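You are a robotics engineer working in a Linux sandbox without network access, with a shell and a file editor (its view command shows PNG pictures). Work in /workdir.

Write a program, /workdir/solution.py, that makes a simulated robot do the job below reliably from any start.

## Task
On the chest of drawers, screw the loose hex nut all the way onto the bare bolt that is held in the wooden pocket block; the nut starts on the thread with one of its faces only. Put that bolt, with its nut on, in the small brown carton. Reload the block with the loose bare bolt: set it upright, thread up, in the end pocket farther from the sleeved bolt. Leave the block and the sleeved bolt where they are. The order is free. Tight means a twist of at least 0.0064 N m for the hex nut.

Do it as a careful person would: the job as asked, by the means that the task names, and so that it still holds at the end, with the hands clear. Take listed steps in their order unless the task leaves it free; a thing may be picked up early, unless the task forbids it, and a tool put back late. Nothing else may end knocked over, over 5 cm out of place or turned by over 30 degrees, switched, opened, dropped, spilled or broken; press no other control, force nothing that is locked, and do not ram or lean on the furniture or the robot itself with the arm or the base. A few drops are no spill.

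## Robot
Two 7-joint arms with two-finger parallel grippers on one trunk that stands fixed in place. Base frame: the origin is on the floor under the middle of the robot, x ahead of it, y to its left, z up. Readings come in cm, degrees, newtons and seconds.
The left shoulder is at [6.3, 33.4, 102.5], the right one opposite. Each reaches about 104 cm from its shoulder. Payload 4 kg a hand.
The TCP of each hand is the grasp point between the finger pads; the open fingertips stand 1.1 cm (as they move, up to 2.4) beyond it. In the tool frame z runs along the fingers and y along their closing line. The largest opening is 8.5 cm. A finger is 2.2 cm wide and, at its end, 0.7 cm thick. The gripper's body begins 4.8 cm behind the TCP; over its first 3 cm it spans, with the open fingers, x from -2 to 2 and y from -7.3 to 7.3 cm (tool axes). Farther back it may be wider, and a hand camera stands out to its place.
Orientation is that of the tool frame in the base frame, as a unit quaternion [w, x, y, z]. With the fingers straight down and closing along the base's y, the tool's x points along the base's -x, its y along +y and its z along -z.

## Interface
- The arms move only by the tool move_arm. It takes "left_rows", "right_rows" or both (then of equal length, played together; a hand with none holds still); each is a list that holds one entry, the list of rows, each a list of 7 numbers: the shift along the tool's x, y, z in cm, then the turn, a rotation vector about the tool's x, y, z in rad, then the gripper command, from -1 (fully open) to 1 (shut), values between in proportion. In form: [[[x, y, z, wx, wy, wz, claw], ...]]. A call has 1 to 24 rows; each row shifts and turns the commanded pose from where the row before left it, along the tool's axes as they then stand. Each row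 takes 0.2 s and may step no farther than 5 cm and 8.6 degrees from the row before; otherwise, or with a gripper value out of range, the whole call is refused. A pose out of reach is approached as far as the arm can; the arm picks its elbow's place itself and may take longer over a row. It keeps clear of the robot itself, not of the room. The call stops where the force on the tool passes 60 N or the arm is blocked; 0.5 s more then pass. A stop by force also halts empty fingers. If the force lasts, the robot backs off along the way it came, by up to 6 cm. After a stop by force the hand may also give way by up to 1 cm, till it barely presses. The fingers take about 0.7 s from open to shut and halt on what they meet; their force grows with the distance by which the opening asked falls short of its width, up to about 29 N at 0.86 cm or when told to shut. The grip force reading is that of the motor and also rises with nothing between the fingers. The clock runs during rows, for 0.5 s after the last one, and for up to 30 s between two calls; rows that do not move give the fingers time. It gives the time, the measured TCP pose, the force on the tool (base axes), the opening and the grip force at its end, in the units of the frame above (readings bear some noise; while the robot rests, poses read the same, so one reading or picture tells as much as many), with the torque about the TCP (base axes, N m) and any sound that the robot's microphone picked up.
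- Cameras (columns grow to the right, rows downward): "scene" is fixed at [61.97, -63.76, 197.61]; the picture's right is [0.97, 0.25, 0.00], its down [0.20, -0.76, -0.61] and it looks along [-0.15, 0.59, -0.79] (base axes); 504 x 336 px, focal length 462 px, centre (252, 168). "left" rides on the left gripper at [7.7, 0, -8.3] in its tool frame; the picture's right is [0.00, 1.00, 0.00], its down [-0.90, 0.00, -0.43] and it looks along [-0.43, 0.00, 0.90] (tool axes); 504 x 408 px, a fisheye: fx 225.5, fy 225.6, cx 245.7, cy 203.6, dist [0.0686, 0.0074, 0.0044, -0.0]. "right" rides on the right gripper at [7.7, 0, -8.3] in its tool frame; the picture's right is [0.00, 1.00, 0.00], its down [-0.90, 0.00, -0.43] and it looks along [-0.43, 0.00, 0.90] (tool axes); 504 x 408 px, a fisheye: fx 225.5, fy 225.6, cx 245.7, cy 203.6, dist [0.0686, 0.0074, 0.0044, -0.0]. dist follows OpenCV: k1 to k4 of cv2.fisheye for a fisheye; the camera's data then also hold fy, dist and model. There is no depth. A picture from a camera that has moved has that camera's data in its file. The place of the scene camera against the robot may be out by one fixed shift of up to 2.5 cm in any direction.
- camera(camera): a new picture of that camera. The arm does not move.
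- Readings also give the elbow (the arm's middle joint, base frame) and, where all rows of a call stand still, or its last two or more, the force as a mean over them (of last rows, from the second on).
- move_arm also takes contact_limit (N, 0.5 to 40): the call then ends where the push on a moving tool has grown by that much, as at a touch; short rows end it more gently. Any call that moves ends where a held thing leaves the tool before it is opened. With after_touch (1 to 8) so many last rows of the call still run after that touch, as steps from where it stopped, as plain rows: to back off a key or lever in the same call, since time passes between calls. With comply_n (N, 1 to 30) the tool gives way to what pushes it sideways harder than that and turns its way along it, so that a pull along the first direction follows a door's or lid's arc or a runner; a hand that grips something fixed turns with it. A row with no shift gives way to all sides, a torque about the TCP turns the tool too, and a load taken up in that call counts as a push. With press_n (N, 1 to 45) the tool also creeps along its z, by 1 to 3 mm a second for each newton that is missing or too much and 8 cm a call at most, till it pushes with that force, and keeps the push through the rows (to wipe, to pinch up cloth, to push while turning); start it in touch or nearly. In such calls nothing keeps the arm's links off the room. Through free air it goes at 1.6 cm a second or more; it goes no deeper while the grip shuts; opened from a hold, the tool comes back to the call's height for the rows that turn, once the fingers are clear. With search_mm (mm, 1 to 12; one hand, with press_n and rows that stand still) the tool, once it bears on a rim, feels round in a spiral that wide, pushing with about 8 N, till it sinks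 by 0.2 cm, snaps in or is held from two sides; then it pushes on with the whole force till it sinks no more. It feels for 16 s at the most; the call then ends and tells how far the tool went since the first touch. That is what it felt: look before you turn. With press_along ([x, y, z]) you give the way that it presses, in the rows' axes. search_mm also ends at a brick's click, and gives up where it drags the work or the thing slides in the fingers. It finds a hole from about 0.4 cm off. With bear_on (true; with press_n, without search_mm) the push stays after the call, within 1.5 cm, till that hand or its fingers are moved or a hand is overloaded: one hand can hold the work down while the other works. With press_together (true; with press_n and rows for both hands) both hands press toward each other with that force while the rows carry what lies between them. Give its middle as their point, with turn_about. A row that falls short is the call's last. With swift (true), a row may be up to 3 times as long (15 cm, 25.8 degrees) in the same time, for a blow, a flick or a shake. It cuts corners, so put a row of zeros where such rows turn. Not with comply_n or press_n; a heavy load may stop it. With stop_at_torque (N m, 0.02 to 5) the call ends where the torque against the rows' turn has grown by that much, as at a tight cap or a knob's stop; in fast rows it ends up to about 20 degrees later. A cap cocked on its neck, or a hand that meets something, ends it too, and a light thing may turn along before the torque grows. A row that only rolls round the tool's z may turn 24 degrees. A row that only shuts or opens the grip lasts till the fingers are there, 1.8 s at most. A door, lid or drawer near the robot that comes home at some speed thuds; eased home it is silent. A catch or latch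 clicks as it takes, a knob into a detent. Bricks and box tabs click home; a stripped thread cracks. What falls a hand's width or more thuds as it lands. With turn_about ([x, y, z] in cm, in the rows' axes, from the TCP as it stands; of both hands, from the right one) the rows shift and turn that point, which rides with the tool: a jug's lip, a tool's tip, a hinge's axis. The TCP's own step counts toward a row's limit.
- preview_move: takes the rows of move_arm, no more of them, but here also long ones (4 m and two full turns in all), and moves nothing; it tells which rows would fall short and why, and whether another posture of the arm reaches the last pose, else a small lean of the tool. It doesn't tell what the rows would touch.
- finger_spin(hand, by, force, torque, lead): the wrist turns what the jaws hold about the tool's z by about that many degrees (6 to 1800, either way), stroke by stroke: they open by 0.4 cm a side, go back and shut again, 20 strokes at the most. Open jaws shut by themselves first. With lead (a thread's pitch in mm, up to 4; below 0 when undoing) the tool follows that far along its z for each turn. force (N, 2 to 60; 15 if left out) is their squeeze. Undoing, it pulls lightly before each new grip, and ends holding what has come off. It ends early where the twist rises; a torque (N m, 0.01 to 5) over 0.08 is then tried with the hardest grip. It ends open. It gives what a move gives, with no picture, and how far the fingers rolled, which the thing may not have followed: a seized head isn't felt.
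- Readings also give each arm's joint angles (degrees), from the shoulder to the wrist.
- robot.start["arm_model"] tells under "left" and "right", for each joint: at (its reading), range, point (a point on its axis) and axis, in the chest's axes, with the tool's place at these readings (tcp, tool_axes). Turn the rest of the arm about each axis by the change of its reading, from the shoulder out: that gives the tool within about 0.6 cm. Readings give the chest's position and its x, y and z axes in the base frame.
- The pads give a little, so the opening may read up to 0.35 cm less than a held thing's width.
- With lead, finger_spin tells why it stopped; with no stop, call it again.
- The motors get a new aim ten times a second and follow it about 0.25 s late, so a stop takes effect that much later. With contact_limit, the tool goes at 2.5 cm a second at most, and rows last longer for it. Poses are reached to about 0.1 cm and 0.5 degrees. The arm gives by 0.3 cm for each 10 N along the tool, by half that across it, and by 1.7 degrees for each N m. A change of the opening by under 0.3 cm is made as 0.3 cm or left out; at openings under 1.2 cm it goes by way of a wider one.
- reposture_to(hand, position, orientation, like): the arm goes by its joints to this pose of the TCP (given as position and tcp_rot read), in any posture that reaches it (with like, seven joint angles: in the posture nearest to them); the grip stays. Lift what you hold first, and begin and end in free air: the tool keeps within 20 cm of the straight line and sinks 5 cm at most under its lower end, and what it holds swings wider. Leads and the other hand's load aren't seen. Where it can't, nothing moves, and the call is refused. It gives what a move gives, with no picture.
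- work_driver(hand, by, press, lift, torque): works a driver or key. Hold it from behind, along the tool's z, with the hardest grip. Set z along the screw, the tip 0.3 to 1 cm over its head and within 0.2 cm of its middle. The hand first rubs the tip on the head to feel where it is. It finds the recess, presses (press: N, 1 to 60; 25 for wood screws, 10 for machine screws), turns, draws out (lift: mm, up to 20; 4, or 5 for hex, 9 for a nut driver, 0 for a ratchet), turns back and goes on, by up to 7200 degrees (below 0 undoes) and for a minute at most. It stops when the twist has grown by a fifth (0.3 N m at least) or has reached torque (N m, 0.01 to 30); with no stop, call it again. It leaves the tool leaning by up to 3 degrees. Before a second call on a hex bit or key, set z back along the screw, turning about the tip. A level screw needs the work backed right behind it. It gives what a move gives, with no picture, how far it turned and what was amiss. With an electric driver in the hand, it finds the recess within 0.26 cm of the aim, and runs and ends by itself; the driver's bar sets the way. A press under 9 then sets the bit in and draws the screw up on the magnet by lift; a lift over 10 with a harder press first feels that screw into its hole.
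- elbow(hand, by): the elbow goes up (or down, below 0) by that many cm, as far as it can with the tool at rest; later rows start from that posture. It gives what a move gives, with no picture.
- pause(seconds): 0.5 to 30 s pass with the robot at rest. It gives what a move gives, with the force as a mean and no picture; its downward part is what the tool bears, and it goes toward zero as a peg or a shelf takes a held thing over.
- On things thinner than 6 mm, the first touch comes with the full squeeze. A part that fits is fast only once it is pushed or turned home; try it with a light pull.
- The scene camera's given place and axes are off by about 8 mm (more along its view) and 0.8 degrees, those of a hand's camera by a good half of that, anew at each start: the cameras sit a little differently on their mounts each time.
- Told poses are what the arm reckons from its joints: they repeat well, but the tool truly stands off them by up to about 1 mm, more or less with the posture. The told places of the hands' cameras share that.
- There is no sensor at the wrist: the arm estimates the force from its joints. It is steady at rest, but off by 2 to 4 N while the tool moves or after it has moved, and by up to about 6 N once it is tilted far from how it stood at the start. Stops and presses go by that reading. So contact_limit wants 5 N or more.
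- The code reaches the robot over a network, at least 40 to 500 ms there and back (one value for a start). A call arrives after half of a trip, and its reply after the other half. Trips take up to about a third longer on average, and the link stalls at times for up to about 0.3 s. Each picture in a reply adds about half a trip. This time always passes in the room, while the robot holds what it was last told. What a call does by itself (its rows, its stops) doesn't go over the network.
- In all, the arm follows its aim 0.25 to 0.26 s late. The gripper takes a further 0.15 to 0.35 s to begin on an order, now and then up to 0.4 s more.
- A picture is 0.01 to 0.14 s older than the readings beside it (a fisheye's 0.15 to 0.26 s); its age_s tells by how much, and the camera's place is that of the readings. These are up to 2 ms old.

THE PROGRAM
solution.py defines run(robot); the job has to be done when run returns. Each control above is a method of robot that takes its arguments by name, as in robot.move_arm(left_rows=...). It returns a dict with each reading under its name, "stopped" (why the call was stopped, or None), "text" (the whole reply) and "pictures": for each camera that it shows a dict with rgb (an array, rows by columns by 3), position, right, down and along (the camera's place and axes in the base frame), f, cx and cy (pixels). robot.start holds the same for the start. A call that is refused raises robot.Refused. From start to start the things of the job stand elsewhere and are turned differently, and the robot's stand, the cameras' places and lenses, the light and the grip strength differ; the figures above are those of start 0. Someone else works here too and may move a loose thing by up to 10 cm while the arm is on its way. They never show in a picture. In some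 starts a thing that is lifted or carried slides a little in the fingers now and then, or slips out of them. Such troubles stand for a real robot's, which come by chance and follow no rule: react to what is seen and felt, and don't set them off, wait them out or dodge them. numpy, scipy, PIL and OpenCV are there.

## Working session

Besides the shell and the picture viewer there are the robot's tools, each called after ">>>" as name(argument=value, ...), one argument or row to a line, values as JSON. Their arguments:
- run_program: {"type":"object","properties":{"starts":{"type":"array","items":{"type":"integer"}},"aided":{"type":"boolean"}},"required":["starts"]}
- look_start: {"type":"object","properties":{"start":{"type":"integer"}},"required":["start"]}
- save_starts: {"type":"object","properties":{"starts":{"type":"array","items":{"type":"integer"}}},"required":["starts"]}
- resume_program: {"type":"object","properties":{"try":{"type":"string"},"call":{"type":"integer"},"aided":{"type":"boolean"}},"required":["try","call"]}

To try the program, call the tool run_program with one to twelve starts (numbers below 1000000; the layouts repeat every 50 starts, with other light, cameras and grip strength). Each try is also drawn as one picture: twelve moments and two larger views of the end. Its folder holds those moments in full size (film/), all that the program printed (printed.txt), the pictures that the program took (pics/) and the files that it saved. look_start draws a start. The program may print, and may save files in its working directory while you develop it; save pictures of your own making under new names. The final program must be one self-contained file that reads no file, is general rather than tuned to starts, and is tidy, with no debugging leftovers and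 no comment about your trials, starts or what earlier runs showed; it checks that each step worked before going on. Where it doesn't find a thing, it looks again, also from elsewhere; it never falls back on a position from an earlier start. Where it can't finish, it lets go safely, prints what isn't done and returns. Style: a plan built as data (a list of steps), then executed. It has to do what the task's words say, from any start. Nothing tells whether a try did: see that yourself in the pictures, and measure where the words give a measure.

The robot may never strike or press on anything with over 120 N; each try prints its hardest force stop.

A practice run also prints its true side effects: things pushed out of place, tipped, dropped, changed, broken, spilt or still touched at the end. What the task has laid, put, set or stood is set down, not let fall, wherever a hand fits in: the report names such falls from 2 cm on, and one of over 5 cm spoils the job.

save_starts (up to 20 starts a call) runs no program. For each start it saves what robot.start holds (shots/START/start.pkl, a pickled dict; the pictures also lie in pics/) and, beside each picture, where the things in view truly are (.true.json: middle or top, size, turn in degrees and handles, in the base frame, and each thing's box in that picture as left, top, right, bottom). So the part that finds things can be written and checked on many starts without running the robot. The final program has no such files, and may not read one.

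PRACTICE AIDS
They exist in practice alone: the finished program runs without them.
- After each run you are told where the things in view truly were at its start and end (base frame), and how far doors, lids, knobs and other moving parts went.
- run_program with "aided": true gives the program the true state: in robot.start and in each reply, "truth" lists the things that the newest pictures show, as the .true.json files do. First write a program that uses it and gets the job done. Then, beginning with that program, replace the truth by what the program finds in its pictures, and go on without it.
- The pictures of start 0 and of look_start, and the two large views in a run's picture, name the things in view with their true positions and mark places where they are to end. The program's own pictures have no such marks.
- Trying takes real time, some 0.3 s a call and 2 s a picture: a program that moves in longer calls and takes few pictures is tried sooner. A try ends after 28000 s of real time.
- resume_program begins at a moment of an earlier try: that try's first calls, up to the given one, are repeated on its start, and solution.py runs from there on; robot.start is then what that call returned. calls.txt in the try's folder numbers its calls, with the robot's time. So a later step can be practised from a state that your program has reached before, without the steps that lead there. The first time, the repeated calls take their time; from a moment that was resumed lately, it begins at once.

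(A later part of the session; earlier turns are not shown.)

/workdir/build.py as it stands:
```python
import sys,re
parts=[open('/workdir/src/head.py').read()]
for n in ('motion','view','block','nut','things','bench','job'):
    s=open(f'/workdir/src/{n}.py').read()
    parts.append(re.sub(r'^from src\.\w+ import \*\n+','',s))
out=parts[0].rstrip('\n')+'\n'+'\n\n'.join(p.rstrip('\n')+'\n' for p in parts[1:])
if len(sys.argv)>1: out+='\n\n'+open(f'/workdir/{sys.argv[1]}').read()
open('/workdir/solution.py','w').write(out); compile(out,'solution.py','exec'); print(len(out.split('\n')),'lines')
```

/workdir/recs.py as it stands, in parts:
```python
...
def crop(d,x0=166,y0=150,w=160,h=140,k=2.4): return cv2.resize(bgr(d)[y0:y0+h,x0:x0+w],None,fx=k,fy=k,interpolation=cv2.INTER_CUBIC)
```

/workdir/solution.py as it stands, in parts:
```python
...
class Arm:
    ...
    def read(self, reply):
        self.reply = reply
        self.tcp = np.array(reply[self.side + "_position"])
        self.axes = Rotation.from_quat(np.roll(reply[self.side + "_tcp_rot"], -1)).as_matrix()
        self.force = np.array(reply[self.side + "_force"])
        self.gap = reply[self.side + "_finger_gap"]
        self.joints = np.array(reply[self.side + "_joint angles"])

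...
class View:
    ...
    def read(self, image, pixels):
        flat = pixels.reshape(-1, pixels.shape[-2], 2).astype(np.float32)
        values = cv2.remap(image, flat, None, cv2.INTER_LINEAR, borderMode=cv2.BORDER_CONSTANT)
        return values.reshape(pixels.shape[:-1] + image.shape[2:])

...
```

```bash
cd /workdir && cat src/head.py src/motion.py src/view.py
```

```text
"""Screws the loose nut onto the block's bare bolt, lays that bolt in the carton and reloads the block.

Lengths are in cm and angles in degrees. A thing's pose is (x, y, z, yaw) in the base frame.
"""
from collections import Counter
from contextlib import suppress
from dataclasses import dataclass, field, replace
from functools import partial
from typing import Callable

import cv2
import numpy as np
from scipy.spatial.transform import Rotation

UP = np.array([0.0, 0.0, 1.0])
MAX_GAP = 8.5
POSES_A_CALL = 22


def spin(axis, degrees):
    """Rotation matrix about a unit axis."""
    return cv2.Rodrigues(np.asarray(axis, float) * np.radians(degrees))[0]


def turn_of(matrix):
    """Rotation vector of a rotation matrix."""
    return Rotation.from_matrix(matrix).as_rotvec()


def toward(heading):
    """Level unit vector of a heading in degrees."""
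    return np.array([np.cos(np.radians(heading)), np.sin(np.radians(heading)), 0.0])


def heading_of(vector):
    return float(np.degrees(np.arctan2(vector[1], vector[0])))


def apart(first, second):
    """Level distance between two places."""
    return float(np.hypot(*(first[:2] - second[:2])))


def wrap(degrees, period=360.0):
    return (degrees + period / 2) % period - period / 2


@dataclass(frozen=True)
class Pose:
    """The tool's point `hold` stands at `point`; the fingers lean by `tilt` toward `heading`.

    With no roll the hand's camera is on the upper side, with half a turn of roll on the lower.
    """
    point: np.ndarray
    heading: float
    tilt: float
    roll: float = 0.0
    hold: np.ndarray = field(default_factory=lambda: np.zeros(3))
    lean: np.ndarray = field(default_factory=lambda: np.zeros(3))

    @property
    def axes(self):
        pointing = spin(UP, self.heading) @ spin([0, 1, 0], -self.tilt) @ np.diag([1.0, -1, -1])
        return spin(self.lean, 1) @ pointing @ spin(UP, self.roll)

    @property
    def tcp(self):
        return self.point - self.axes @ self.hold

    def but(self, **changes):
        return replace(self, **changes)

    def shifted(self, shift):
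        return self.but(point=self.point + shift)

    def way_to(self, goal, step, turn):
        """Even steps up to the goal, turning about the goal's held point."""
        start = np.r_[self.tcp + self.axes @ goal.hold, self.heading, self.tilt, self.roll, self.lean]
        change = np.r_[goal.point, goal.heading, goal.tilt, goal.roll, goal.lean] - start
        angle = np.hypot(abs(change[3]) + abs(change[5]), change[4]) + np.linalg.norm(change[6:])
        length = np.linalg.norm(change[:3]) + np.radians(angle) * np.linalg.norm(goal.hold)
        count = int(np.ceil(max(1, length / step, angle / turn)))
        states = [start + change * (i + 1) / count for i in range(count)]
        return [Pose(s[:3], *s[3:6], goal.hold, s[6:]) for s in states]


class Trouble(Exception):
    """A step did not work out."""


class Lost(Trouble):
    """The thing in work is no longer in the hand or where it was put."""


class Cramped(Trouble):
    """The hand has no room, or the arm cannot reach."""


class Arm:
    def __init__(self, robot, side):
        self.robot, self.side = robot, side
        self.model = {key: np.array(value) for key, value in robot.start["arm_model"][side].items()}
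        self.chest = np.array(robot.start["chest position"]), np.array(robot.start["chest axes"]).T
        self.read(robot.start)
        self.opening = min(self.gap, MAX_GAP)
        self.pose = None

    def read(self, reply):
        self.reply = reply
        self.tcp = np.array(reply[self.side + "_position"])
        self.axes = Rotation.from_quat(np.roll(reply[self.side + "_tcp_rot"], -1)).as_matrix()
        self.force = np.array(reply[self.side + "_force"])
        self.gap = reply[self.side + "_finger_gap"]
        self.joints = np.array(reply[self.side + "_joint angles"])

    def at(self, tool_point):
        return self.tcp + self.axes @ tool_point

    def to_tool(self, point):
        return self.axes.T @ (point - self.tcp)

    def kinematics(self, joints):
        """Tool place, tool axes and Jacobian at these joint angles."""
        shift, turn = self.chest
        axes, points = [], []
        for axis, point, angle in zip(self.model["axis"], self.model["point"], joints - self.model["at"]):
            axes.append(turn @ axis)
            points.append(turn @ point + shift)
            turn = turn @ spin(axis, angle)
            shift = points[-1] - turn @ point
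        tcp = turn @ self.model["tcp"] + shift
        jacobian = np.vstack([np.cross(axes, tcp - np.array(points)).T, np.transpose(axes)])
        return tcp, turn @ self.model["tool_axes"].T, jacobian

    def room(self, route):
        """The least margin in degrees that any joint keeps to its limits along a route."""
        joints, pose, least = self.joints, self.pose, np.inf
        low, high = self.model["range"].T
        for goal in route:
            for pose in pose.way_to(goal, 5.0, 15.0):
                goal_tcp, goal_axes = pose.tcp, pose.axes
                for _ in range(5):
                    tcp, axes, jacobian = self.kinematics(joints)
                    error = np.r_[goal_tcp - tcp, turn_of(goal_axes @ axes.T)]
                    joints = joints + np.degrees(np.linalg.pinv(jacobian) @ error)
                least = min(least, (joints - low).min(), (high - joints).min())
                if least < 0 or np.linalg.norm(error[:3]) > 0.5:
                    return -1.0
        return least

    def rows(self, poses):
        """The steps from where the tool stands through the poses."""
        tcp, axes = self.tcp, self.axes
        for pose in poses:
            step = np.r_[axes.T @ (pose.tcp - tcp), turn_of(axes.T @ pose.axes)]
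            parts = int(np.ceil(max(np.linalg.norm(step[:3]) / 4.9, np.linalg.norm(step[3:]) / 0.149, 1)))
            yield from [[*(step / parts).tolist(), 1 - 2 * self.opening / MAX_GAP]] * parts
            tcp, axes = pose.tcp, pose.axes

    def miss(self, pose):
        """How far the tool stands from a pose, a tenth of a radian counting as a centimetre."""
        return np.linalg.norm(np.r_[self.at(pose.hold) - pose.point, 10 * turn_of(self.axes.T @ pose.axes)])

    def play(self, poses, **options):
        """Moves through the poses. Tells whether the tool was stopped by a touch on the way."""
        for first in range(0, len(poses), POSES_A_CALL):
            part = poses[first:first + POSES_A_CALL]
            self.read(self.robot.move_arm(**{self.side + "_rows": [list(self.rows(part))]}, **options))
            stopped, short = bool(self.reply["stopped"]), self.miss(part[-1]) > 1.5
            if stopped or short:
                nearest = min([self.pose] + part, key=self.miss)
                self.pose = nearest.but(point=self.at(nearest.hold))
                if not stopped:
                    raise Cramped(f"the {self.side} arm does not reach there")
                if "contact_limit" not in options:
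                    raise Trouble(f"the {self.side} arm was stopped: {self.reply['stopped']}")
                return True
            self.pose = part[-1]
        return False

    def go(self, *route, step=3.0, within=0.4):
        """Moves through free air and corrects what is left of the error."""
        poses = [self.pose]
        for goal in route:
            poses += poses[-1].way_to(goal, step, 7.5)
        goal, poses = route[-1], poses[1:]
        for _ in range(4):
            self.play(poses + [goal] * (3 if within < 0.2 else 1))
            if np.linalg.norm(self.at(goal.hold) - goal.point) < within:
                break
            poses = [goal]

    def feel(self, goal, step=0.1):
        """Creeps toward the goal. Tells whether it touched something on the way."""
        return self.play(self.pose.way_to(goal, step, 2.0), contact_limit=6.0)

    def grip(self, opening):
        self.opening = opening
        row = [0.0] * 6 + [1 - 2 * opening / MAX_GAP]
        self.read(self.robot.move_arm(**{self.side + "_rows": [[row]]}))
        return self.gap

    def reposture(self, pose, like):
        orientation = np.roll(Rotation.from_matrix(pose.axes).as_quat(), 1)
        self.read(self.robot.reposture_to(hand=self.side, position=pose.tcp.tolist(),
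                                          orientation=orientation.tolist(), like=like))
        self.pose = pose
from src.motion import *

LIGHT, PINK, WARM = range(3)


def fingertip(gap):
    """How far the fingertips stand beyond the TCP."""
    return np.sqrt(5.715 ** 2 - ((gap - 1.3) / 2) ** 2) - 3.335


def finger_parts(gap):
    """Convex pieces of the two fingers, each as its corners in the tool frame."""
    half, tip = gap / 2, fingertip(gap)
    outlines = [(1.1, [(half, tip), (half + 0.7, tip), (half + 1.25, tip - 0.7), (half + 1.25, tip - 3.75),
                       (half, tip - 3.75)]),
                (1.4, [(half + 0.2, tip - 3.5), (half + 1.6, tip - 3.5), (half + 3.0, tip - 4.4),
                       (half + 3.0, tip - 5.4), (half + 0.2, tip - 5.4)]),
                (2.0, [(half, tip - 4.8), (half + 3.0, tip - 4.8), (7.0, -6.5), (7.0, -8.0), (0.5, -8.0), (0.5, -6.5)])]
    return [np.array([(x, side * y, z) for x in (-width, width) for y, z in outline])
            for width, outline in outlines for side in (-1, 1)]


def grid(*ranges):
    """All combinations of the given values, one per row."""
    return np.stack(np.meshgrid(*ranges, indexing="ij"), -1).reshape(-1, len(ranges))


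def steps(reach, step):
    return np.arange(-reach, reach + step / 2, step)


def climb(score, start, step, halvings=3):
    """Pattern search for the best parameters; `score` rates many rows of parameters at once."""
    best, step = np.array(start, float), np.array(step, float)
    pattern = grid(*[[0, -1, 1]] * len(best))
    for _ in range(60):
        scores = score(best + pattern * step)
        index = int(np.argmax(scores))
        best = best + pattern[index] * step
        if index == 0:
            step, halvings = step / 2, halvings - 1
            if halvings < 0:
                break
    return best, float(scores[index])


def search(score, start, reach, step, halvings=3):
    """A grid search round `start`, refined by climbing."""
    trials = np.array(start) + grid(*[steps(r, s) for r, s in zip(reach, step)])
    scores = np.concatenate([score(part) for part in np.array_split(trials, len(trials) // 4000 + 1)])
    return climb(score, trials[np.argmax(scores)], np.array(step) / 2, halvings)


class View:
    """One picture of a hand's camera, as lightness, pinkness and warmth, scaled so that wood is (1, 0, 0)."""

    def __init__(self, picture, arm, offset):
        self.lens = picture
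        self.axes = np.array([picture[key] for key in ("right", "down", "along")])
        self.tcp, self.tool, self.gap = arm.tcp, arm.axes, arm.gap
        self.place = picture["position"] + self.tool @ offset
        rgb = cv2.GaussianBlur(picture["rgb"].astype(np.float32), (0, 0), 0.6)
        warmth = (rgb[..., 0] - rgb[..., 2]) / (rgb.sum(-1) + 150)
        wood = np.median(rgb[warmth >= 0.6 * np.percentile(warmth, 93)], axis=0)
        red, green, blue = cv2.split(rgb / wood)
        self.image = cv2.merge([(red + green + blue) / 3, (red + blue) / 2 - green, red - blue])
        self.free = np.zeros(red.shape, np.float32)
        cv2.circle(self.free, (int(picture["cx"]), int(picture["cy"])), 262, 1.0, -1)
        for part in finger_parts(self.gap):
            cv2.fillConvexPoly(self.free, cv2.convexHull(self.pixels(self.from_tool(part)).astype(np.int32)), 0.0)

    def from_tool(self, points):
        return self.tcp + points @ self.tool.T

    def pixels(self, points):
        lens = self.lens
        x, y, z = np.moveaxis((points - self.place) @ self.axes.T, -1, 0)
        radius = np.hypot(x, y) + 1e-9
        angle = np.arctan2(radius, z)
        scale = angle * np.polyval([*lens["dist"][::-1], 1], angle ** 2) / radius
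        return np.stack([lens["cx"] + lens["f"] * x * scale, lens["cy"] + lens["fy"] * y * scale], -1)

    def rays(self, pixels):
        lens = self.lens
        matrix = np.array([[lens["f"], 0, lens["cx"]], [0, lens["fy"], lens["cy"]], [0, 0, 1]])
        flat = cv2.fisheye.undistortPoints(np.reshape(pixels, (-1, 1, 2)).astype(float), matrix, lens["dist"])[:, 0]
        return np.c_[flat, np.ones(len(flat))] @ self.axes

    def read(self, image, pixels):
        flat = pixels.reshape(-1, pixels.shape[-2], 2).astype(np.float32)
        values = cv2.remap(image, flat, None, cv2.INTER_LINEAR, borderMode=cv2.BORDER_CONSTANT)
        return values.reshape(pixels.shape[:-1] + image.shape[2:])

    def colour(self, points):
        return self.read(self.image, self.pixels(points))

    def sees(self, points):
        """Which points are in the picture and not behind the fingers."""
        return self.read(self.free, self.pixels(points)) > 0.99

    def both_sides(self, points, outward, width):
        """The colours `width` pixels outside and inside an outline."""
        middle = self.pixels(points)
        along = self.pixels(points + 0.05 * outward) - middle
        along *= width / (np.linalg.norm(along, axis=-1, keepdims=True) + 1e-9)
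        return self.read(self.image, middle + along), self.read(self.image, middle - along)


def saturation(colours):
    return colours[..., WARM] / (colours[..., LIGHT] + 0.1)


def pad_outline(gap):
    """Points on the pads' edges as the hand's camera sees them, with the way out of the pad at each."""
    half, tip, points, outward = gap / 2, fingertip(gap), [], []
    edges = [((0.95, half + 0.1, tip - 0.15), (0.95, half + 0.6, tip - 0.15), (0, 0, 1), 8),
             ((0.8, half, tip - 0.15), (-0.8, half, tip - 0.15), (0, -1, 0), 8),
             ((-1.1, half, tip - 0.4), (-1.1, half, tip - 3.0), (0, -1, 0), 8),
             ((1.1, half + 0.7, tip - 0.2), (1.1, half + 0.7, tip - 0.6), (0, 1, 0), 4)]
    for side in ([1, 1, 1], [1, -1, 1]):
        for start, end, normal, count in edges:
            points += list(np.linspace(start, end, count) * side)
            outward += [np.multiply(normal, side)] * count
    return np.array(points), np.array(outward)


def camera_offset(views):
    """Where the camera truly sits against its told place (tool axes), from the finger pads in its pictures."""
    def score(offsets, width=1.0):
        total = 0
        for view in views:
            points, outward = pad_outline(view.gap)
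            outside, inside = view.both_sides(view.from_tool(points - offsets[:, None]), outward @ view.tool.T, width)
            total += np.tanh((outside - inside)[..., LIGHT] / 0.6).mean(-1) / len(views)
        return total

    rough, _ = search(lambda offsets: score(offsets, 2.0), np.zeros(3), [1.2] * 3, [0.15] * 3, 0)
    return climb(score, rough, [0.06] * 3)[0]


class Map:
    """A picture redrawn from above onto a level plane, round the point below the camera."""

    def __init__(self, view, level, cell, reach=30.0):
        across = steps(reach, cell)
        self.cell = cell
        self.points = grid(view.place[0] + across, view.place[1] + across, [level]).reshape(len(across), -1, 3)
        pixels = view.pixels(self.points)
        self.image, self.seen = view.read(view.image, pixels), (view.read(view.free, pixels) > 0.99).astype(np.uint8)

    def ring(self, inner, outer):
        across = steps(np.ceil(outer / self.cell) * self.cell, self.cell)
        distance = np.hypot(across[:, None], across)
        return ((distance >= inner) & (distance <= outer)).astype(np.uint8)

    def mean(self, shape):
        return cv2.filter2D(self.image, -1, shape / shape.sum())

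    def clear(self, radius):
        """Where all within the radius is in view."""
        return cv2.erode(self.seen, self.ring(0, radius))

    def peaks(self, scores, least, spacing, count=5):
        """The best few places that score at least so much and lie apart."""
        scores, found = scores.copy(), []
        while len(found) < count and scores.max() >= least:
            found.append(self.points[np.unravel_index(scores.argmax(), scores.shape)])
            scores[np.linalg.norm(self.points - found[-1], axis=-1) < spacing] = -np.inf
        return found
```

```bash
cd /workdir && python build.py && awk 'length>120{print FILENAME": "FNR": "length}' solution.py; python -m pyflakes solution.py 2>&1 | head; python - <<'E'
import ast,re,collections
s=open('/workdir/solution.py').read()
t=ast.parse(s)
names=[]
for n in ast.walk(t):
    if isinstance(n,(ast.FunctionDef,ast.ClassDef)): names.append(n.name)
    if isinstance(n,ast.Name) and isinstance(n.ctx,ast.Store): names.append(n.id)
    if isinstance(n,ast.Attribute) and isinstance(n.ctx,ast.Store): names.append(n.attr)
    if isinstance(n,ast.alias): names.append(n.asname or n.name)
for n in sorted(set(names)):
    if len(re.findall(r'\b'+n+r'\b',s))<2: print('unused',n)
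loads=collections.Counter(n.attr for n in ast.walk(t) if isinstance(n,ast.Attribute) and isinstance(n.ctx,ast.Load))
for n in ast.walk(t):
    if isinstance(n,ast.Attribute) and isinstance(n.ctx,ast.Store) and not loads[n.attr]: print('attr never read',n.attr,n.lineno)
print([ (i+1,l.strip()) for i,l in enumerate(s.split('\n')) if '#' in l or 'open(' in l or 'print(' in l or 'truth' in l])
E
```

```text
1319 lines
python3.13: No module named pyflakes
unused run
attr never read force 112
[(986, '# Where the things sit in the tool frame when they are held.'), (1212, 'guesses = [0.3 * depth] if abs(depth) < 0.3 else [0, depth]  # the camera judges depth poorly from here'), (1301, 'print(f"Could not {step.goal}: {trouble}.")'), (1314, 'print("The job is done.")'), (1318, 'print("Not done:", "; ".join(step.goal for step in PLAN[index:-1] or PLAN[-1:]))')]
```

```bash
cd /workdir && sed -i '/self.force = np.array(reply\[self.side + "_force"\])/d' src/motion.py && python build.py && grep -n "force" solution.py | head && cp solution.py keep/solution_030.py && tail -50 solution.py
```

```text
1318 lines
1045:    def stroke(self, start, force):
1048:        self.right.play(poses, press_n=force, press_along=(start.axes.T @ -UP).tolist())
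1093:    def turn_nut(self, descent, force):
1098:        self.stroke(grip, force)
    action: Callable
    back: int = 0


CLEAR_HANDS = Step("clear the hands", Job.clear_hands)
PLAN = [
    Step("find the block and its bolts", Job.survey),
    Step("measure the block from above", Job.measure_block),
    Step("pick up the nut", Job.pick_nut),
    Step("start the nut on the bare bolt", Job.start_nut, back=1),
    Step("screw the nut home", Job.screw_nut, back=2),
    Step("find the carton", Job.find_carton),
    Step("take the bolt with its nut", Job.take_bolt),
    Step("lay the bolt in the carton", Job.lay_bolt, back=1),
    Step("measure the empty end pocket", Job.measure_pocket),
    Step("pick up the loose bolt", Job.pick_loose_bolt),
    Step("stand the loose bolt in the end pocket", Job.stand_bolt, back=1),
    Step("check that it stands upright", Job.check_bolt, back=2),
    CLEAR_HANDS,
]
GIVE_UP = [Step("put back what is held", Job.empty_hands), CLEAR_HANDS]
SETBACKS_A_STEP = 5


def run(robot):
    job, index, setbacks = Job(robot), 0, Counter()

    def attempt(step):
        """Carries out a step. Gives what went wrong, or None."""
        try:
            step.action(job)
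        except (Trouble, robot.Refused) as trouble:
            print(f"Could not {step.goal}: {trouble}.")
            return trouble
        return None

    while index < len(PLAN) and setbacks[index] < SETBACKS_A_STEP:
        trouble = attempt(PLAN[index])
        if trouble is None:
            index += 1
        else:
            setbacks[index] += 1
            attempt(CLEAR_HANDS)
            index -= PLAN[index].back if isinstance(trouble, Lost) else 0
    if index == len(PLAN):
        print("The job is done.")
        return
    for step in GIVE_UP:
        attempt(step)
    print("Not done:", "; ".join(step.goal for step in PLAN[index:-1] or PLAN[-1:]))
```

>>> run_program(
  starts=[614,615,616,618,619,622,624,626,627,628,630,631],
)

```text
start 614: the program ran to its end; ended at 523 s after 204 calls; force stops 0; side effects: none; picture: runs/030_start614/film.png
truly, at the start (base frame, cm): cone bolt middle [68.2, -7.4, 99.4], turned 135.0 degrees; small carton middle [68.1, 20.2, 97.5], turned -8.0 degrees; cone bolt middle [62.5, -16.5, 95.5], turned -45.0 degrees; first pocket of the block top [68.2, -7.4, 96.2], turned 135.0 degrees; flat washer middle [57.6, 3.2, 102.1], turned -165.0 degrees; expansion sleeve middle [57.6, 3.2, 99.5], turned -165.0 degrees; pocket block middle [59.4, 1.4, 96.2], turned 135.0 degrees; hex nut middle [70.0, 5.0, 95.3], turned 45.0 degrees
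truly, at the end (base frame, cm): cone bolt middle [68.3, 20.2, 96.0], turned -107.0 degrees; small carton middle [68.1, 20.2, 97.5], turned -8.0 degrees; cone bolt middle [68.4, -7.4, 99.4], turned 91.0 degrees; first pocket of the block top [68.3, -7.4, 96.2], turned 135.0 degrees; flat washer middle [57.7, 3.2, 102.0], turned -165.0 degrees; hex nut middle [65.2, 20.6, 96.1], turned -97.0 degrees; expansion sleeve middle [57.7, 3.2, 99.5], turned -165.0 degrees; sleeved and washered bolt middle [57.7, 3.2, 99.4], turned -165.0 degrees; pocket block middle [59.5, 1.4, 96.2], turned 135.0 degrees
truly, parts that move: top chest drawer slides from 0 (shut) to 343 (open) mm: 0 at the start, 0 to 0 on the way, 0 at the end; desk fan speed dial turns from 0 (shut) to 120 (open) degrees: 0 at the start, 0 to 0 on the way, 0 at the end; desk fan vanes turns from 0 (shut) to 180 (open) degrees: 0 at the start, 0 to 0 on the way, 0 at the end; second chest drawer slides from 0 (shut) to 343 (open) mm: 0 at the start, 0 to 0 on the way, 0 at the end
The job is done.

start 615: the program ran to its end; ended at 467 s after 203 calls; force stops 0; side effects: none; picture: runs/030_start615/film.png
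truly, at the start (base frame, cm): cone bolt middle [64.7, -3.9, 99.4], turned 135.0 degrees; small carton middle [55.8, 27.1, 97.5], turned -178.0 degrees; cone bolt middle [59.0, -13.0, 95.5], turned -45.0 degrees; first pocket of the block top [64.7, -3.9, 96.2], turned 135.0 degrees; flat washer middle [54.1, 6.7, 102.1], turned -165.0 degrees; expansion sleeve middle [54.1, 6.7, 99.5], turned -165.0 degrees; pocket block middle [55.9, 4.9, 96.2], turned 135.0 degrees; hex nut middle [66.5, 8.5, 95.3], turned 45.0 degrees
truly, at the end (base frame, cm): cone bolt middle [56.0, 27.2, 96.0], turned -105.0 degrees; small carton middle [55.8, 27.1, 97.5], turned -178.0 degrees; cone bolt middle [64.7, -3.9, 99.4], turned 90.0 degrees; first pocket of the block top [64.7, -3.9, 96.2], turned 135.0 degrees; hex nut middle [53.0, 26.9, 96.1], turned -86.0 degrees; flat washer middle [54.1, 6.7, 102.0], turned -165.0 degrees; expansion sleeve middle [54.1, 6.7, 99.5], turned -165.0 degrees; sleeved and washered bolt middle [54.1, 6.7, 99.4], turned -165.0 degrees; pocket block middle [55.9, 5.0, 96.2], turned 135.0 degrees
truly, parts that move: top chest drawer slides from 0 (shut) to 343 (open) mm: 0 at the start, 0 to 0 on the way, 0 at the end; desk fan speed dial turns from 0 (shut) to 120 (open) degrees: 0 at the start, 0 to 0 on the way, 0 at the end; desk fan vanes turns from 0 (shut) to 180 (open) degrees: 0 at the start, 0 to 0 on the way, 0 at the end; second chest drawer slides from 0 (shut) to 343 (open) mm: 0 at the start, 0 to 0 on the way, 0 at the end
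The job is done.

start 616: the program ran to its end; ended at 481 s after 213 calls; force stops 0; side effects: none; picture: runs/030_start616/film.png
truly, at the start (base frame, cm): cone bolt middle [71.8, -11.0, 99.4], turned 135.0 degrees; small carton middle [63.0, 19.6, 97.5], turned 91.0 degrees; cone bolt middle [66.0, -20.1, 95.5], turned -45.0 degrees; first pocket of the block top [71.8, -11.0, 96.2], turned 135.0 degrees; flat washer middle [61.2, -0.4, 102.1], turned -165.0 degrees; expansion sleeve middle [61.2, -0.4, 99.5], turned -165.0 degrees; pocket block middle [62.9, -2.1, 96.2], turned 135.0 degrees
truly, at the end (base frame, cm): cone bolt middle [63.2, 19.7, 96.0], turned -93.0 degrees; small carton middle [63.0, 19.6, 97.5], turned 91.0 degrees; cone bolt middle [72.2, -11.2, 99.4], turned 90.0 degrees; first pocket of the block top [72.2, -11.1, 96.2], turned 135.0 degrees; hex nut middle [60.2, 19.6, 96.1], turned -87.0 degrees; flat washer middle [61.6, -0.6, 102.0], turned -165.0 degrees; expansion sleeve middle [61.6, -0.6, 99.5], turned -165.0 degrees; sleeved and washered bolt middle [61.6, -0.6, 99.4], turned -165.0 degrees
truly, parts that move: top chest drawer slides from 0 (shut) to 343 (open) mm: 0 at the start, 0 to 0 on the way, 0 at the end; desk fan speed dial turns from 0 (shut) to 120 (open) degrees: 0 at the start, 0 to 0 on the way, 0 at the end; desk fan vanes turns from 0 (shut) to 180 (open) degrees: 0 at the start, 0 to 0 on the way, 0 at the end; second chest drawer slides from 0 (shut) to 343 (open) mm: 0 at the start, 0 to 0 on the way, 0 at the end
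The job is done.

start 618: the program ran to its end; ended at 460 s after 213 calls; force stops 0; side effects: none; picture: runs/030_start618/film.png
truly, at the start (base frame, cm): cone bolt middle [64.7, -18.0, 99.4], turned 135.0 degrees; small carton middle [68.0, 11.3, 97.5], turned -2.0 degrees; cone bolt middle [59.0, -27.2, 95.5], turned -45.0 degrees; first pocket of the block top [64.7, -18.0, 96.2], turned 135.0 degrees; flat washer middle [54.1, -7.4, 102.1], turned -165.0 degrees; expansion sleeve middle [54.1, -7.4, 99.5], turned -165.0 degrees; pocket block middle [55.9, -9.2, 96.2], turned 135.0 degrees; hex nut middle [66.5, -5.6, 95.3], turned 45.0 degrees
truly, at the end (base frame, cm): cone bolt middle [68.1, 11.5, 96.0], turned -96.0 degrees; small carton middle [68.0, 11.3, 97.5], turned -2.0 degrees; cone bolt middle [64.9, -18.0, 99.4], turned 90.0 degrees; first pocket of the block top [64.9, -18.0, 96.2], turned 135.0 degrees; flat washer middle [54.2, -7.4, 102.0], turned -165.0 degrees; expansion sleeve middle [54.2, -7.4, 99.5], turned -165.0 degrees; sleeved and washered bolt middle [54.2, -7.4, 99.4], turned -165.0 degrees; pocket block middle [56.0, -9.2, 96.2], turned 135.0 degrees; hex nut middle [65.1, 11.6, 96.1], turned -92.0 degrees
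truly, parts that move: top chest drawer slides from 0 (shut) to 343 (open) mm: 0 at the start, 0 to 0 on the way, 0 at the end; desk fan speed dial turns from 0 (shut) to 120 (open) degrees: 0 at the start, 0 to 0 on the way, 0 at the end; desk fan vanes turns from 0 (shut) to 180 (open) degrees: 0 at the start, 0 to 0 on the way, 0 at the end; second chest drawer slides from 0 (shut) to 343 (open) mm: 0 at the start, 0 to 0 on the way, 0 at the end
The job is done.

start 619: the program ran to its end; ended at 459 s after 199 calls; force stops 0; side effects: none; picture: runs/030_start619/film.png
truly, at the start (base frame, cm): cone bolt middle [61.2, -14.5, 99.4], turned 135.0 degrees; small carton middle [65.5, 15.1, 97.5], turned 139.0 degrees; cone bolt middle [55.4, -23.6, 95.5], turned -45.0 degrees; first pocket of the block top [61.2, -14.5, 96.2], turned 135.0 degrees; flat washer middle [50.6, -3.9, 102.1], turned -165.0 degrees; expansion sleeve middle [50.6, -3.9, 99.5], turned -165.0 degrees; sleeved and washered bolt middle [50.6, -3.9, 99.4], turned -165.0 degrees; pocket block middle [52.3, -5.6, 96.2], turned 135.0 degrees; hex nut middle [62.9, -2.1, 95.3], turned 45.0 degrees; desk fan vanes middle [82.6, -26.8, 121.5], turned to 0.0 degrees (shut 0.0, open 180.0); desk fan plug middle [80.5, 9.8, 109.0], turned -45.0 degrees
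truly, at the end (base frame, cm): cone bolt middle [65.9, 15.0, 96.0], turned -42.0 degrees; small carton middle [65.5, 15.1, 97.5], turned 139.0 degrees; cone bolt middle [61.1, -14.6, 99.4], turned 90.0 degrees; first pocket of the block top [61.1, -14.6, 96.2], turned 135.0 degrees; flat washer middle [50.6, -3.9, 102.0], turned -165.0 degrees; expansion sleeve middle [50.6, -3.9, 99.5], turned -165.0 degrees; sleeved and washered bolt middle [50.6, -3.9, 99.4], turned -165.0 degrees; hex nut middle [64.1, 12.6, 96.1], turned -37.0 degrees; pocket block middle [52.3, -5.7, 96.2], turned 135.0 degrees
truly, parts that move: desk fan vanes turns from 0 (shut) to 180 (open) degrees: 0 at the start, 0 to 0 on the way, 0 at the end; top chest drawer slides from 0 (shut) to 343 (open) mm: 0 at the start, 0 to 0 on the way, 0 at the end; desk fan speed dial turns from 0 (shut) to 120 (open) degrees: 0 at the start, 0 to 0 on the way, 0 at the end; second chest drawer slides from 0 (shut) to 343 (open) mm: 0 at the start, 0 to 0 on the way, 0 at the end
The job is done.

start 622: the program ran to its end; ended at 441 s after 195 calls; force stops 0; side effects: none; picture: runs/030_start622/film.png
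truly, at the start (base frame, cm): cone bolt middle [61.2, -14.5, 99.4], turned 135.0 degrees; small carton middle [65.5, 11.2, 97.5], turned 43.0 degrees; cone bolt middle [55.4, -23.6, 95.5], turned -45.0 degrees; first pocket of the block top [61.2, -14.5, 96.2], turned 135.0 degrees; flat washer middle [50.6, -3.9, 102.1], turned -165.0 degrees; expansion sleeve middle [50.6, -3.9, 99.5], turned -165.0 degrees; sleeved and washered bolt middle [50.6, -3.9, 99.4], turned -165.0 degrees; pocket block middle [52.3, -5.6, 96.2], turned 135.0 degrees; hex nut middle [62.9, -2.1, 95.3], turned 45.0 degrees; desk fan vanes middle [82.6, -26.8, 121.5], turned to 0.0 degrees (shut 0.0, open 180.0); desk fan plug middle [80.5, 9.8, 109.0], turned -45.0 degrees
truly, at the end (base frame, cm): cone bolt middle [66.4, 10.9, 96.0], turned 136.0 degrees; small carton middle [65.5, 11.2, 97.5], turned 43.0 degrees; cone bolt middle [61.0, -14.7, 99.4], turned 90.0 degrees; first pocket of the block top [61.1, -14.6, 96.2], turned 135.0 degrees; flat washer middle [50.5, -4.0, 102.0], turned -165.0 degrees; expansion sleeve middle [50.5, -4.0, 99.5], turned -165.0 degrees; sleeved and washered bolt middle [50.5, -4.0, 99.4], turned -165.0 degrees; pocket block middle [52.3, -5.7, 96.2], turned 135.0 degrees; hex nut middle [64.2, 8.8, 96.1], turned -47.0 degrees
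truly, parts that move: desk fan vanes turns from 0 (shut) to 180 (open) degrees: 0 at the start, 0 to 0 on the way, 0 at the end; top chest drawer slides from 0 (shut) to 343 (open) mm: 0 at the start, 0 to 0 on the way, 0 at the end; desk fan speed dial turns from 0 (shut) to 120 (open) degrees: 0 at the start, 0 to 0 on the way, 0 at the end; second chest drawer slides from 0 (shut) to 343 (open) mm: 0 at the start, 0 to 0 on the way, 0 at the end
The job is done.

start 624: the program ran to its end; ended at 467 s after 214 calls; force stops 0; side effects: none; picture: runs/030_start624/film.png
truly, at the start (base frame, cm): cone bolt middle [61.2, -14.5, 99.4], turned 135.0 degrees; small carton middle [48.9, 15.6, 97.5], turned -69.0 degrees; cone bolt middle [55.4, -23.6, 95.5], turned -45.0 degrees; first pocket of the block top [61.2, -14.5, 96.2], turned 135.0 degrees; flat washer middle [50.6, -3.9, 102.1], turned -165.0 degrees; expansion sleeve middle [50.6, -3.9, 99.5], turned -165.0 degrees; pocket block middle [52.3, -5.7, 96.2], turned 135.0 degrees; hex nut middle [62.9, -2.1, 95.3], turned 45.0 degrees; desk fan plug middle [80.5, 9.8, 109.0], turned -45.0 degrees
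truly, at the end (base frame, cm): cone bolt middle [49.3, 15.0, 96.0], turned 114.0 degrees; small carton middle [48.9, 15.6, 97.5], turned -69.0 degrees; cone bolt middle [61.3, -14.4, 99.4], turned 91.0 degrees; first pocket of the block top [61.2, -14.4, 96.2], turned 135.0 degrees; hex nut middle [46.5, 13.8, 96.1], turned -69.0 degrees; flat washer middle [50.6, -3.8, 102.0], turned -165.0 degrees; expansion sleeve middle [50.6, -3.8, 99.5], turned -165.0 degrees; sleeved and washered bolt middle [50.6, -3.8, 99.4], turned -165.0 degrees; pocket block middle [52.4, -5.6, 96.2], turned 135.0 degrees
truly, parts that move: desk fan vanes turns from 0 (shut) to 180 (open) degrees: 0 at the start, 0 to 0 on the way, 0 at the end; top chest drawer slides from 0 (shut) to 343 (open) mm: 0 at the start, 0 to 0 on the way, 0 at the end; desk fan speed dial turns from 0 (shut) to 120 (open) degrees: 0 at the start, 0 to 0 on the way, 0 at the end; second chest drawer slides from 0 (shut) to 343 (open) mm: 0 at the start, 0 to 0 on the way, 0 at the end
The job is done.

start 626: the program ran to its end; ended at 509 s after 200 calls; force stops 0; side effects: none; picture: runs/030_start626/film.png
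truly, at the start (base frame, cm): cone bolt middle [68.2, -14.5, 99.4], turned 135.0 degrees; small carton middle [60.4, 15.4, 97.5], turned 90.0 degrees; cone bolt middle [62.5, -23.6, 95.5], turned -45.0 degrees; first pocket of the block top [68.2, -14.5, 96.2], turned 135.0 degrees; flat washer middle [57.6, -3.9, 102.1], turned -165.0 degrees; expansion sleeve middle [57.6, -3.9, 99.5], turned -165.0 degrees; pocket block middle [59.4, -5.6, 96.2], turned 135.0 degrees
truly, at the end (base frame, cm): cone bolt middle [60.4, 15.6, 96.0], turned -95.0 degrees; small carton middle [60.4, 15.4, 97.5], turned 90.0 degrees; cone bolt middle [68.6, -14.4, 99.4], turned 90.0 degrees; first pocket of the block top [68.6, -14.3, 96.2], turned 136.0 degrees; hex nut middle [57.4, 15.6, 96.1], turned -90.0 degrees; flat washer middle [57.8, -3.8, 102.0], turned -164.0 degrees; expansion sleeve middle [57.8, -3.8, 99.5], turned -164.0 degrees; sleeved and washered bolt middle [57.8, -3.8, 99.4], turned -164.0 degrees; pocket block middle [59.6, -5.6, 96.2], turned 136.0 degrees
truly, parts that move: top chest drawer slides from 0 (shut) to 343 (open) mm: 0 at the start, 0 to 0 on the way, 0 at the end; desk fan speed dial turns from 0 (shut) to 120 (open) degrees: 0 at the start, 0 to 0 on the way, 0 at the end; desk fan vanes turns from 0 (shut) to 180 (open) degrees: 0 at the start, 0 to 0 on the way, 0 at the end; second chest drawer slides from 0 (shut) to 343 (open) mm: 0 at the start, 0 to 0 on the way, 0 at the end
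The job is done.

start 627: the program ran to its end; ended at 422 s after 190 calls; force stops 0; side effects: none; picture: runs/030_start627/film.png
truly, at the start (base frame, cm): cone bolt middle [57.6, -11.0, 99.4], turned 135.0 degrees; small carton middle [55.5, 11.8, 97.5], turned -157.0 degrees; cone bolt middle [51.9, -20.1, 95.5], turned -45.0 degrees; first pocket of the block top [57.6, -11.0, 96.2], turned 135.0 degrees; flat washer middle [47.0, -0.4, 102.1], turned -165.0 degrees; expansion sleeve middle [47.0, -0.4, 99.5], turned -165.0 degrees; pocket block middle [48.8, -2.1, 96.2], turned 135.0 degrees; hex nut middle [59.4, 1.4, 95.3], turned 45.0 degrees; desk fan plug middle [76.9, 13.3, 109.0], turned -45.0 degrees
truly, at the end (base frame, cm): cone bolt middle [55.6, 11.6, 96.0], turned -74.0 degrees; small carton middle [55.5, 11.8, 97.5], turned -157.0 degrees; cone bolt middle [57.6, -11.1, 99.4], turned 92.0 degrees; first pocket of the block top [57.6, -11.0, 96.2], turned 135.0 degrees; hex nut middle [52.9, 10.3, 96.1], turned -63.0 degrees; flat washer middle [47.0, -0.4, 102.0], turned -165.0 degrees; expansion sleeve middle [47.0, -0.4, 99.5], turned -165.0 degrees; sleeved and washered bolt middle [47.0, -0.4, 99.4], turned -165.0 degrees; pocket block middle [48.8, -2.1, 96.2], turned 135.0 degrees; desk fan plug middle [76.9, 13.3, 109.0], turned -45.0 degrees
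truly, parts that move: desk fan vanes turns from 0 (shut) to 180 (open) degrees: 0 at the start, 0 to 0 on the way, 0 at the end; desk fan speed dial turns from 0 (shut) to 120 (open) degrees: 0 at the start, 0 to 0 on the way, 0 at the end; top chest drawer slides from 0 (shut) to 343 (open) mm: 0 at the start, 0 to 0 on the way, 0 at the end; second chest drawer slides from 0 (shut) to 343 (open) mm: 0 at the start, 0 to 0 on the way, 0 at the end
The job is done.

start 628: the program ran to its end; ended at 467 s after 207 calls; force stops 0; side effects: none; picture: runs/030_start628/film.png
truly, at the start (base frame, cm): cone bolt middle [61.2, -7.4, 99.4], turned 135.0 degrees; small carton middle [57.6, 14.5, 97.5], turned -150.0 degrees; cone bolt middle [55.4, -16.5, 95.5], turned -45.0 degrees; first pocket of the block top [61.2, -7.4, 96.2], turned 135.0 degrees; expansion sleeve middle [50.6, 3.2, 99.5], turned -165.0 degrees; pocket block middle [52.3, 1.4, 96.2], turned 135.0 degrees; hex nut middle [62.9, 5.0, 95.3], turned 45.0 degrees
truly, at the end (base frame, cm): cone bolt middle [58.1, 14.6, 96.0], turned -68.0 degrees; small carton middle [57.6, 14.5, 97.5], turned -150.0 degrees; cone bolt middle [61.3, -7.4, 99.4], turned 90.0 degrees; first pocket of the block top [61.2, -7.4, 96.2], turned 135.0 degrees; flat washer middle [50.6, 3.2, 102.0], turned -165.0 degrees; hex nut middle [55.5, 13.0, 96.1], turned -58.0 degrees; expansion sleeve middle [50.6, 3.2, 99.5], turned -165.0 degrees; sleeved and washered bolt middle [50.6, 3.2, 99.4], turned -165.0 degrees; pocket block middle [52.3, 1.4, 96.2], turned 135.0 degrees
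truly, parts that move: desk fan vanes turns from 0 (shut) to 180 (open) degrees: 0 at the start, 0 to 0 on the way, 0 at the end; desk fan speed dial turns from 0 (shut) to 120 (open) degrees: 0 at the start, 0 to 0 on the way, 0 at the end; top chest drawer slides from 0 (shut) to 343 (open) mm: 0 at the start, 0 to 0 on the way, 0 at the end; second chest drawer slides from 0 (shut) to 343 (open) mm: 0 at the start, 0 to 0 on the way, 0 at the end
The job is done.

start 630: the program ran to its end; ended at 480 s after 203 calls; force stops 0; side effects: none; picture: runs/030_start630/film.png
truly, at the start (base frame, cm): cone bolt middle [64.7, -18.0, 99.4], turned 135.0 degrees; small carton middle [69.4, 6.7, 97.5], turned 164.0 degrees; cone bolt middle [59.0, -27.2, 95.5], turned -45.0 degrees; first pocket of the block top [64.7, -18.0, 96.2], turned 135.0 degrees; flat washer middle [54.1, -7.4, 102.1], turned -165.0 degrees; expansion sleeve middle [54.1, -7.4, 99.5], turned -165.0 degrees; pocket block middle [55.9, -9.2, 96.2], turned 135.0 degrees; hex nut middle [66.5, -5.6, 95.3], turned 45.0 degrees
truly, at the end (base frame, cm): cone bolt middle [69.6, 6.6, 96.0], turned -112.0 degrees; small carton middle [69.4, 6.7, 97.5], turned 164.0 degrees; cone bolt middle [65.0, -18.1, 99.4], turned 94.0 degrees; first pocket of the block top [65.0, -18.1, 96.2], turned 135.0 degrees; flat washer middle [54.3, -7.5, 102.0], turned -165.0 degrees; expansion sleeve middle [54.3, -7.5, 99.5], turned -165.0 degrees; sleeved and washered bolt middle [54.3, -7.5, 99.4], turned -165.0 degrees; pocket block middle [56.1, -9.3, 96.2], turned 135.0 degrees; hex nut middle [66.7, 7.5, 96.1], turned -108.0 degrees
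truly, parts that move: top chest drawer slides from 0 (shut) to 343 (open) mm: 0 at the start, 0 to 0 on the way, 0 at the end; desk fan speed dial turns from 0 (shut) to 120 (open) degrees: 0 at the start, 0 to 0 on the way, 0 at the end; desk fan vanes turns from 0 (shut) to 180 (open) degrees: 0 at the start, 0 to 0 on the way, 0 at the end; second chest drawer slides from 0 (shut) to 343 (open) mm: 0 at the start, 0 to 0 on the way, 0 at the end
The job is done.

start 631: the program ran to its end; ended at 483 s after 204 calls; force stops 0; side effects: none; picture: runs/030_start631/film.png
truly, at the start (base frame, cm): cone bolt middle [68.2, -7.4, 99.4], turned 135.0 degrees; small carton middle [57.8, 21.6, 97.5], turned -93.0 degrees; cone bolt middle [62.5, -16.5, 95.5], turned -45.0 degrees; first pocket of the block top [68.2, -7.4, 96.2], turned 135.0 degrees; flat washer middle [57.6, 3.2, 102.1], turned -165.0 degrees; expansion sleeve middle [57.6, 3.2, 99.5], turned -165.0 degrees; pocket block middle [59.4, 1.4, 96.2], turned 135.0 degrees; hex nut middle [70.0, 5.0, 95.3], turned 45.0 degrees
truly, at the end (base frame, cm): cone bolt middle [58.1, 21.5, 96.0], turned -99.0 degrees; small carton middle [57.8, 21.6, 97.5], turned -93.0 degrees; cone bolt middle [68.7, -7.4, 99.4], turned 91.0 degrees; first pocket of the block top [68.6, -7.4, 96.2], turned 136.0 degrees; hex nut middle [55.0, 21.5, 96.1], turned -91.0 degrees; flat washer middle [57.9, 3.1, 102.0], turned -165.0 degrees; expansion sleeve middle [57.9, 3.1, 99.5], turned -165.0 degrees; sleeved and washered bolt middle [57.9, 3.1, 99.4], turned -164.0 degrees; pocket block middle [59.7, 1.3, 96.2], turned 136.0 degrees
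truly, parts that move: top chest drawer slides from 0 (shut) to 343 (open) mm: 0 at the start, 0 to 0 on the way, 0 at the end; desk fan speed dial turns from 0 (shut) to 120 (open) degrees: 0 at the start, 0 to 0 on the way, 0 at the end; desk fan vanes turns from 0 (shut) to 180 (open) degrees: 0 at the start, 0 to 0 on the way, 0 at the end; second chest drawer slides from 0 (shut) to 343 (open) mm: 0 at the start, 0 to 0 on the way, 0 at the end
The job is done.
```

```bash
cd /workdir && cmp solution.py keep/solution_030.py && echo same && ls runs/030_start614 runs/030_start614/film && for d in runs/030_*; do echo $d $(cat $d/printed.txt | tr '\n' '|'); done
```

```text
same
runs/030_start614:
calls.txt
film
film.png
pics
printed.txt
solution.py

runs/030_start614/film:
00_0s.png
01_25s.png
02_53s.png
03_78s.png
04_102s.png
05_132s.png
06_166s.png
07_216s.png
08_274s.png
09_344s.png
10_432s.png
11_523s.png
runs/030_start614 The job is done.|
runs/030_start615 The job is done.|
runs/030_start616 The job is done.|
runs/030_start618 The job is done.|
runs/030_start619 The job is done.|
runs/030_start622 The job is done.|
runs/030_start624 The job is done.|
runs/030_start626 The job is done.|
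runs/030_start627 The job is done.|
runs/030_start628 The job is done.|
runs/030_start630 The job is done.|
runs/030_start631 The job is done.|
```

View /workdir/runs/030_start622/film.png

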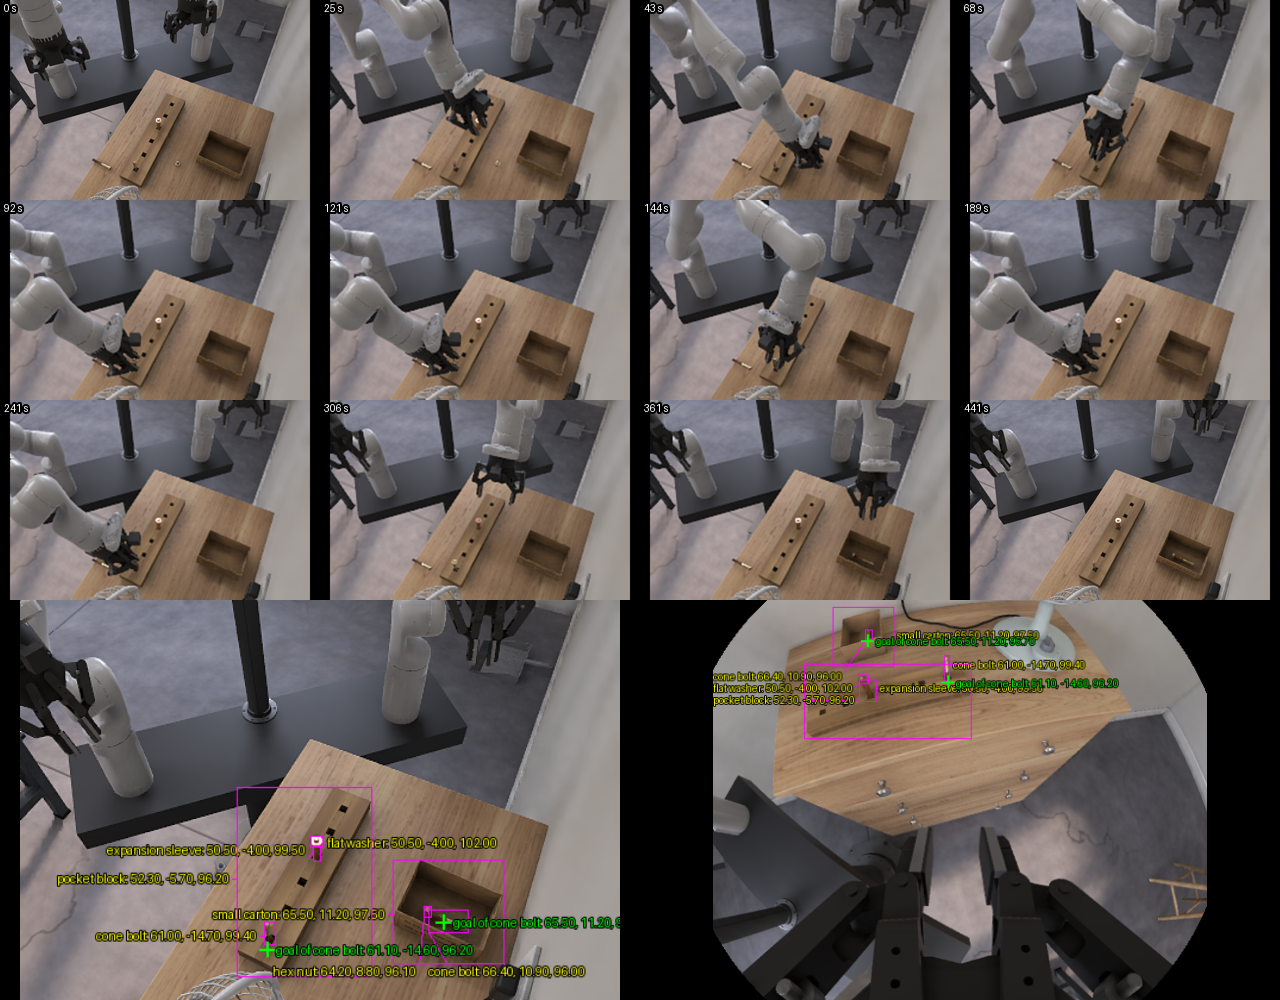

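```bash
cd /workdir && cat > ends.py <<'E'
import sys,glob
from PIL import Image,ImageDraw
ds=sorted(glob.glob('runs/'+sys.argv[1]))
ims=[]
for d in ds:
    f=sorted(glob.glob(d+'/film/*.png'))[-1]
    im=Image.open(f).convert('RGB'); w,h=im.size
    im=im.crop((int(w*.22),int(h*.28),int(w*.95),h)).resize((480,316),Image.LANCZOS)
    ImageDraw.Draw(im).text((4,4),d.split('/')[-1],fill=(255,255,0)); ims.append(im)
out=Image.new('RGB',(480*3,316*((len(ims)+2)//3)))
for i,im in enumerate(ims): out.paste(im,(480*(i%3),316*(i//3)))
out.save(sys.argv[2])
E
python ends.py '030_*' ends030.png; head -5 runs/030_start614/calls.txt; sed -n 125,150p runs/030_start614/calls.txt | cut -c1-170
```

```text
1 7.0 s reposture_to
2 14.9 s reposture_to
3 15.3 s camera
4 16.7 s move_arm
5 20.1 s move_arm
125 327.7 s move_arm
126 329.4 s move_arm
127 330.7 s move_arm
128 332.1 s move_arm
129 336.7 s move_arm
130 340.8 s reposture_to
131 344.4 s move_arm
132 344.8 s camera
133 347.0 s move_arm
134 347.4 s camera
135 350.5 s move_arm
136 350.9 s camera
137 352.9 s move_arm
138 357.4 s move_arm
139 359.9 s move_arm
140 361.7 s move_arm
141 363.6 s move_arm
142 365.3 s move_arm
143 371.1 s move_arm
144 376.3 s move_arm
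145 376.8 s camera
146 380.1 s move_arm
147 385.5 s move_arm
148 387.0 s move_arm
149 388.6 s move_arm
150 391.4 s move_arm
```

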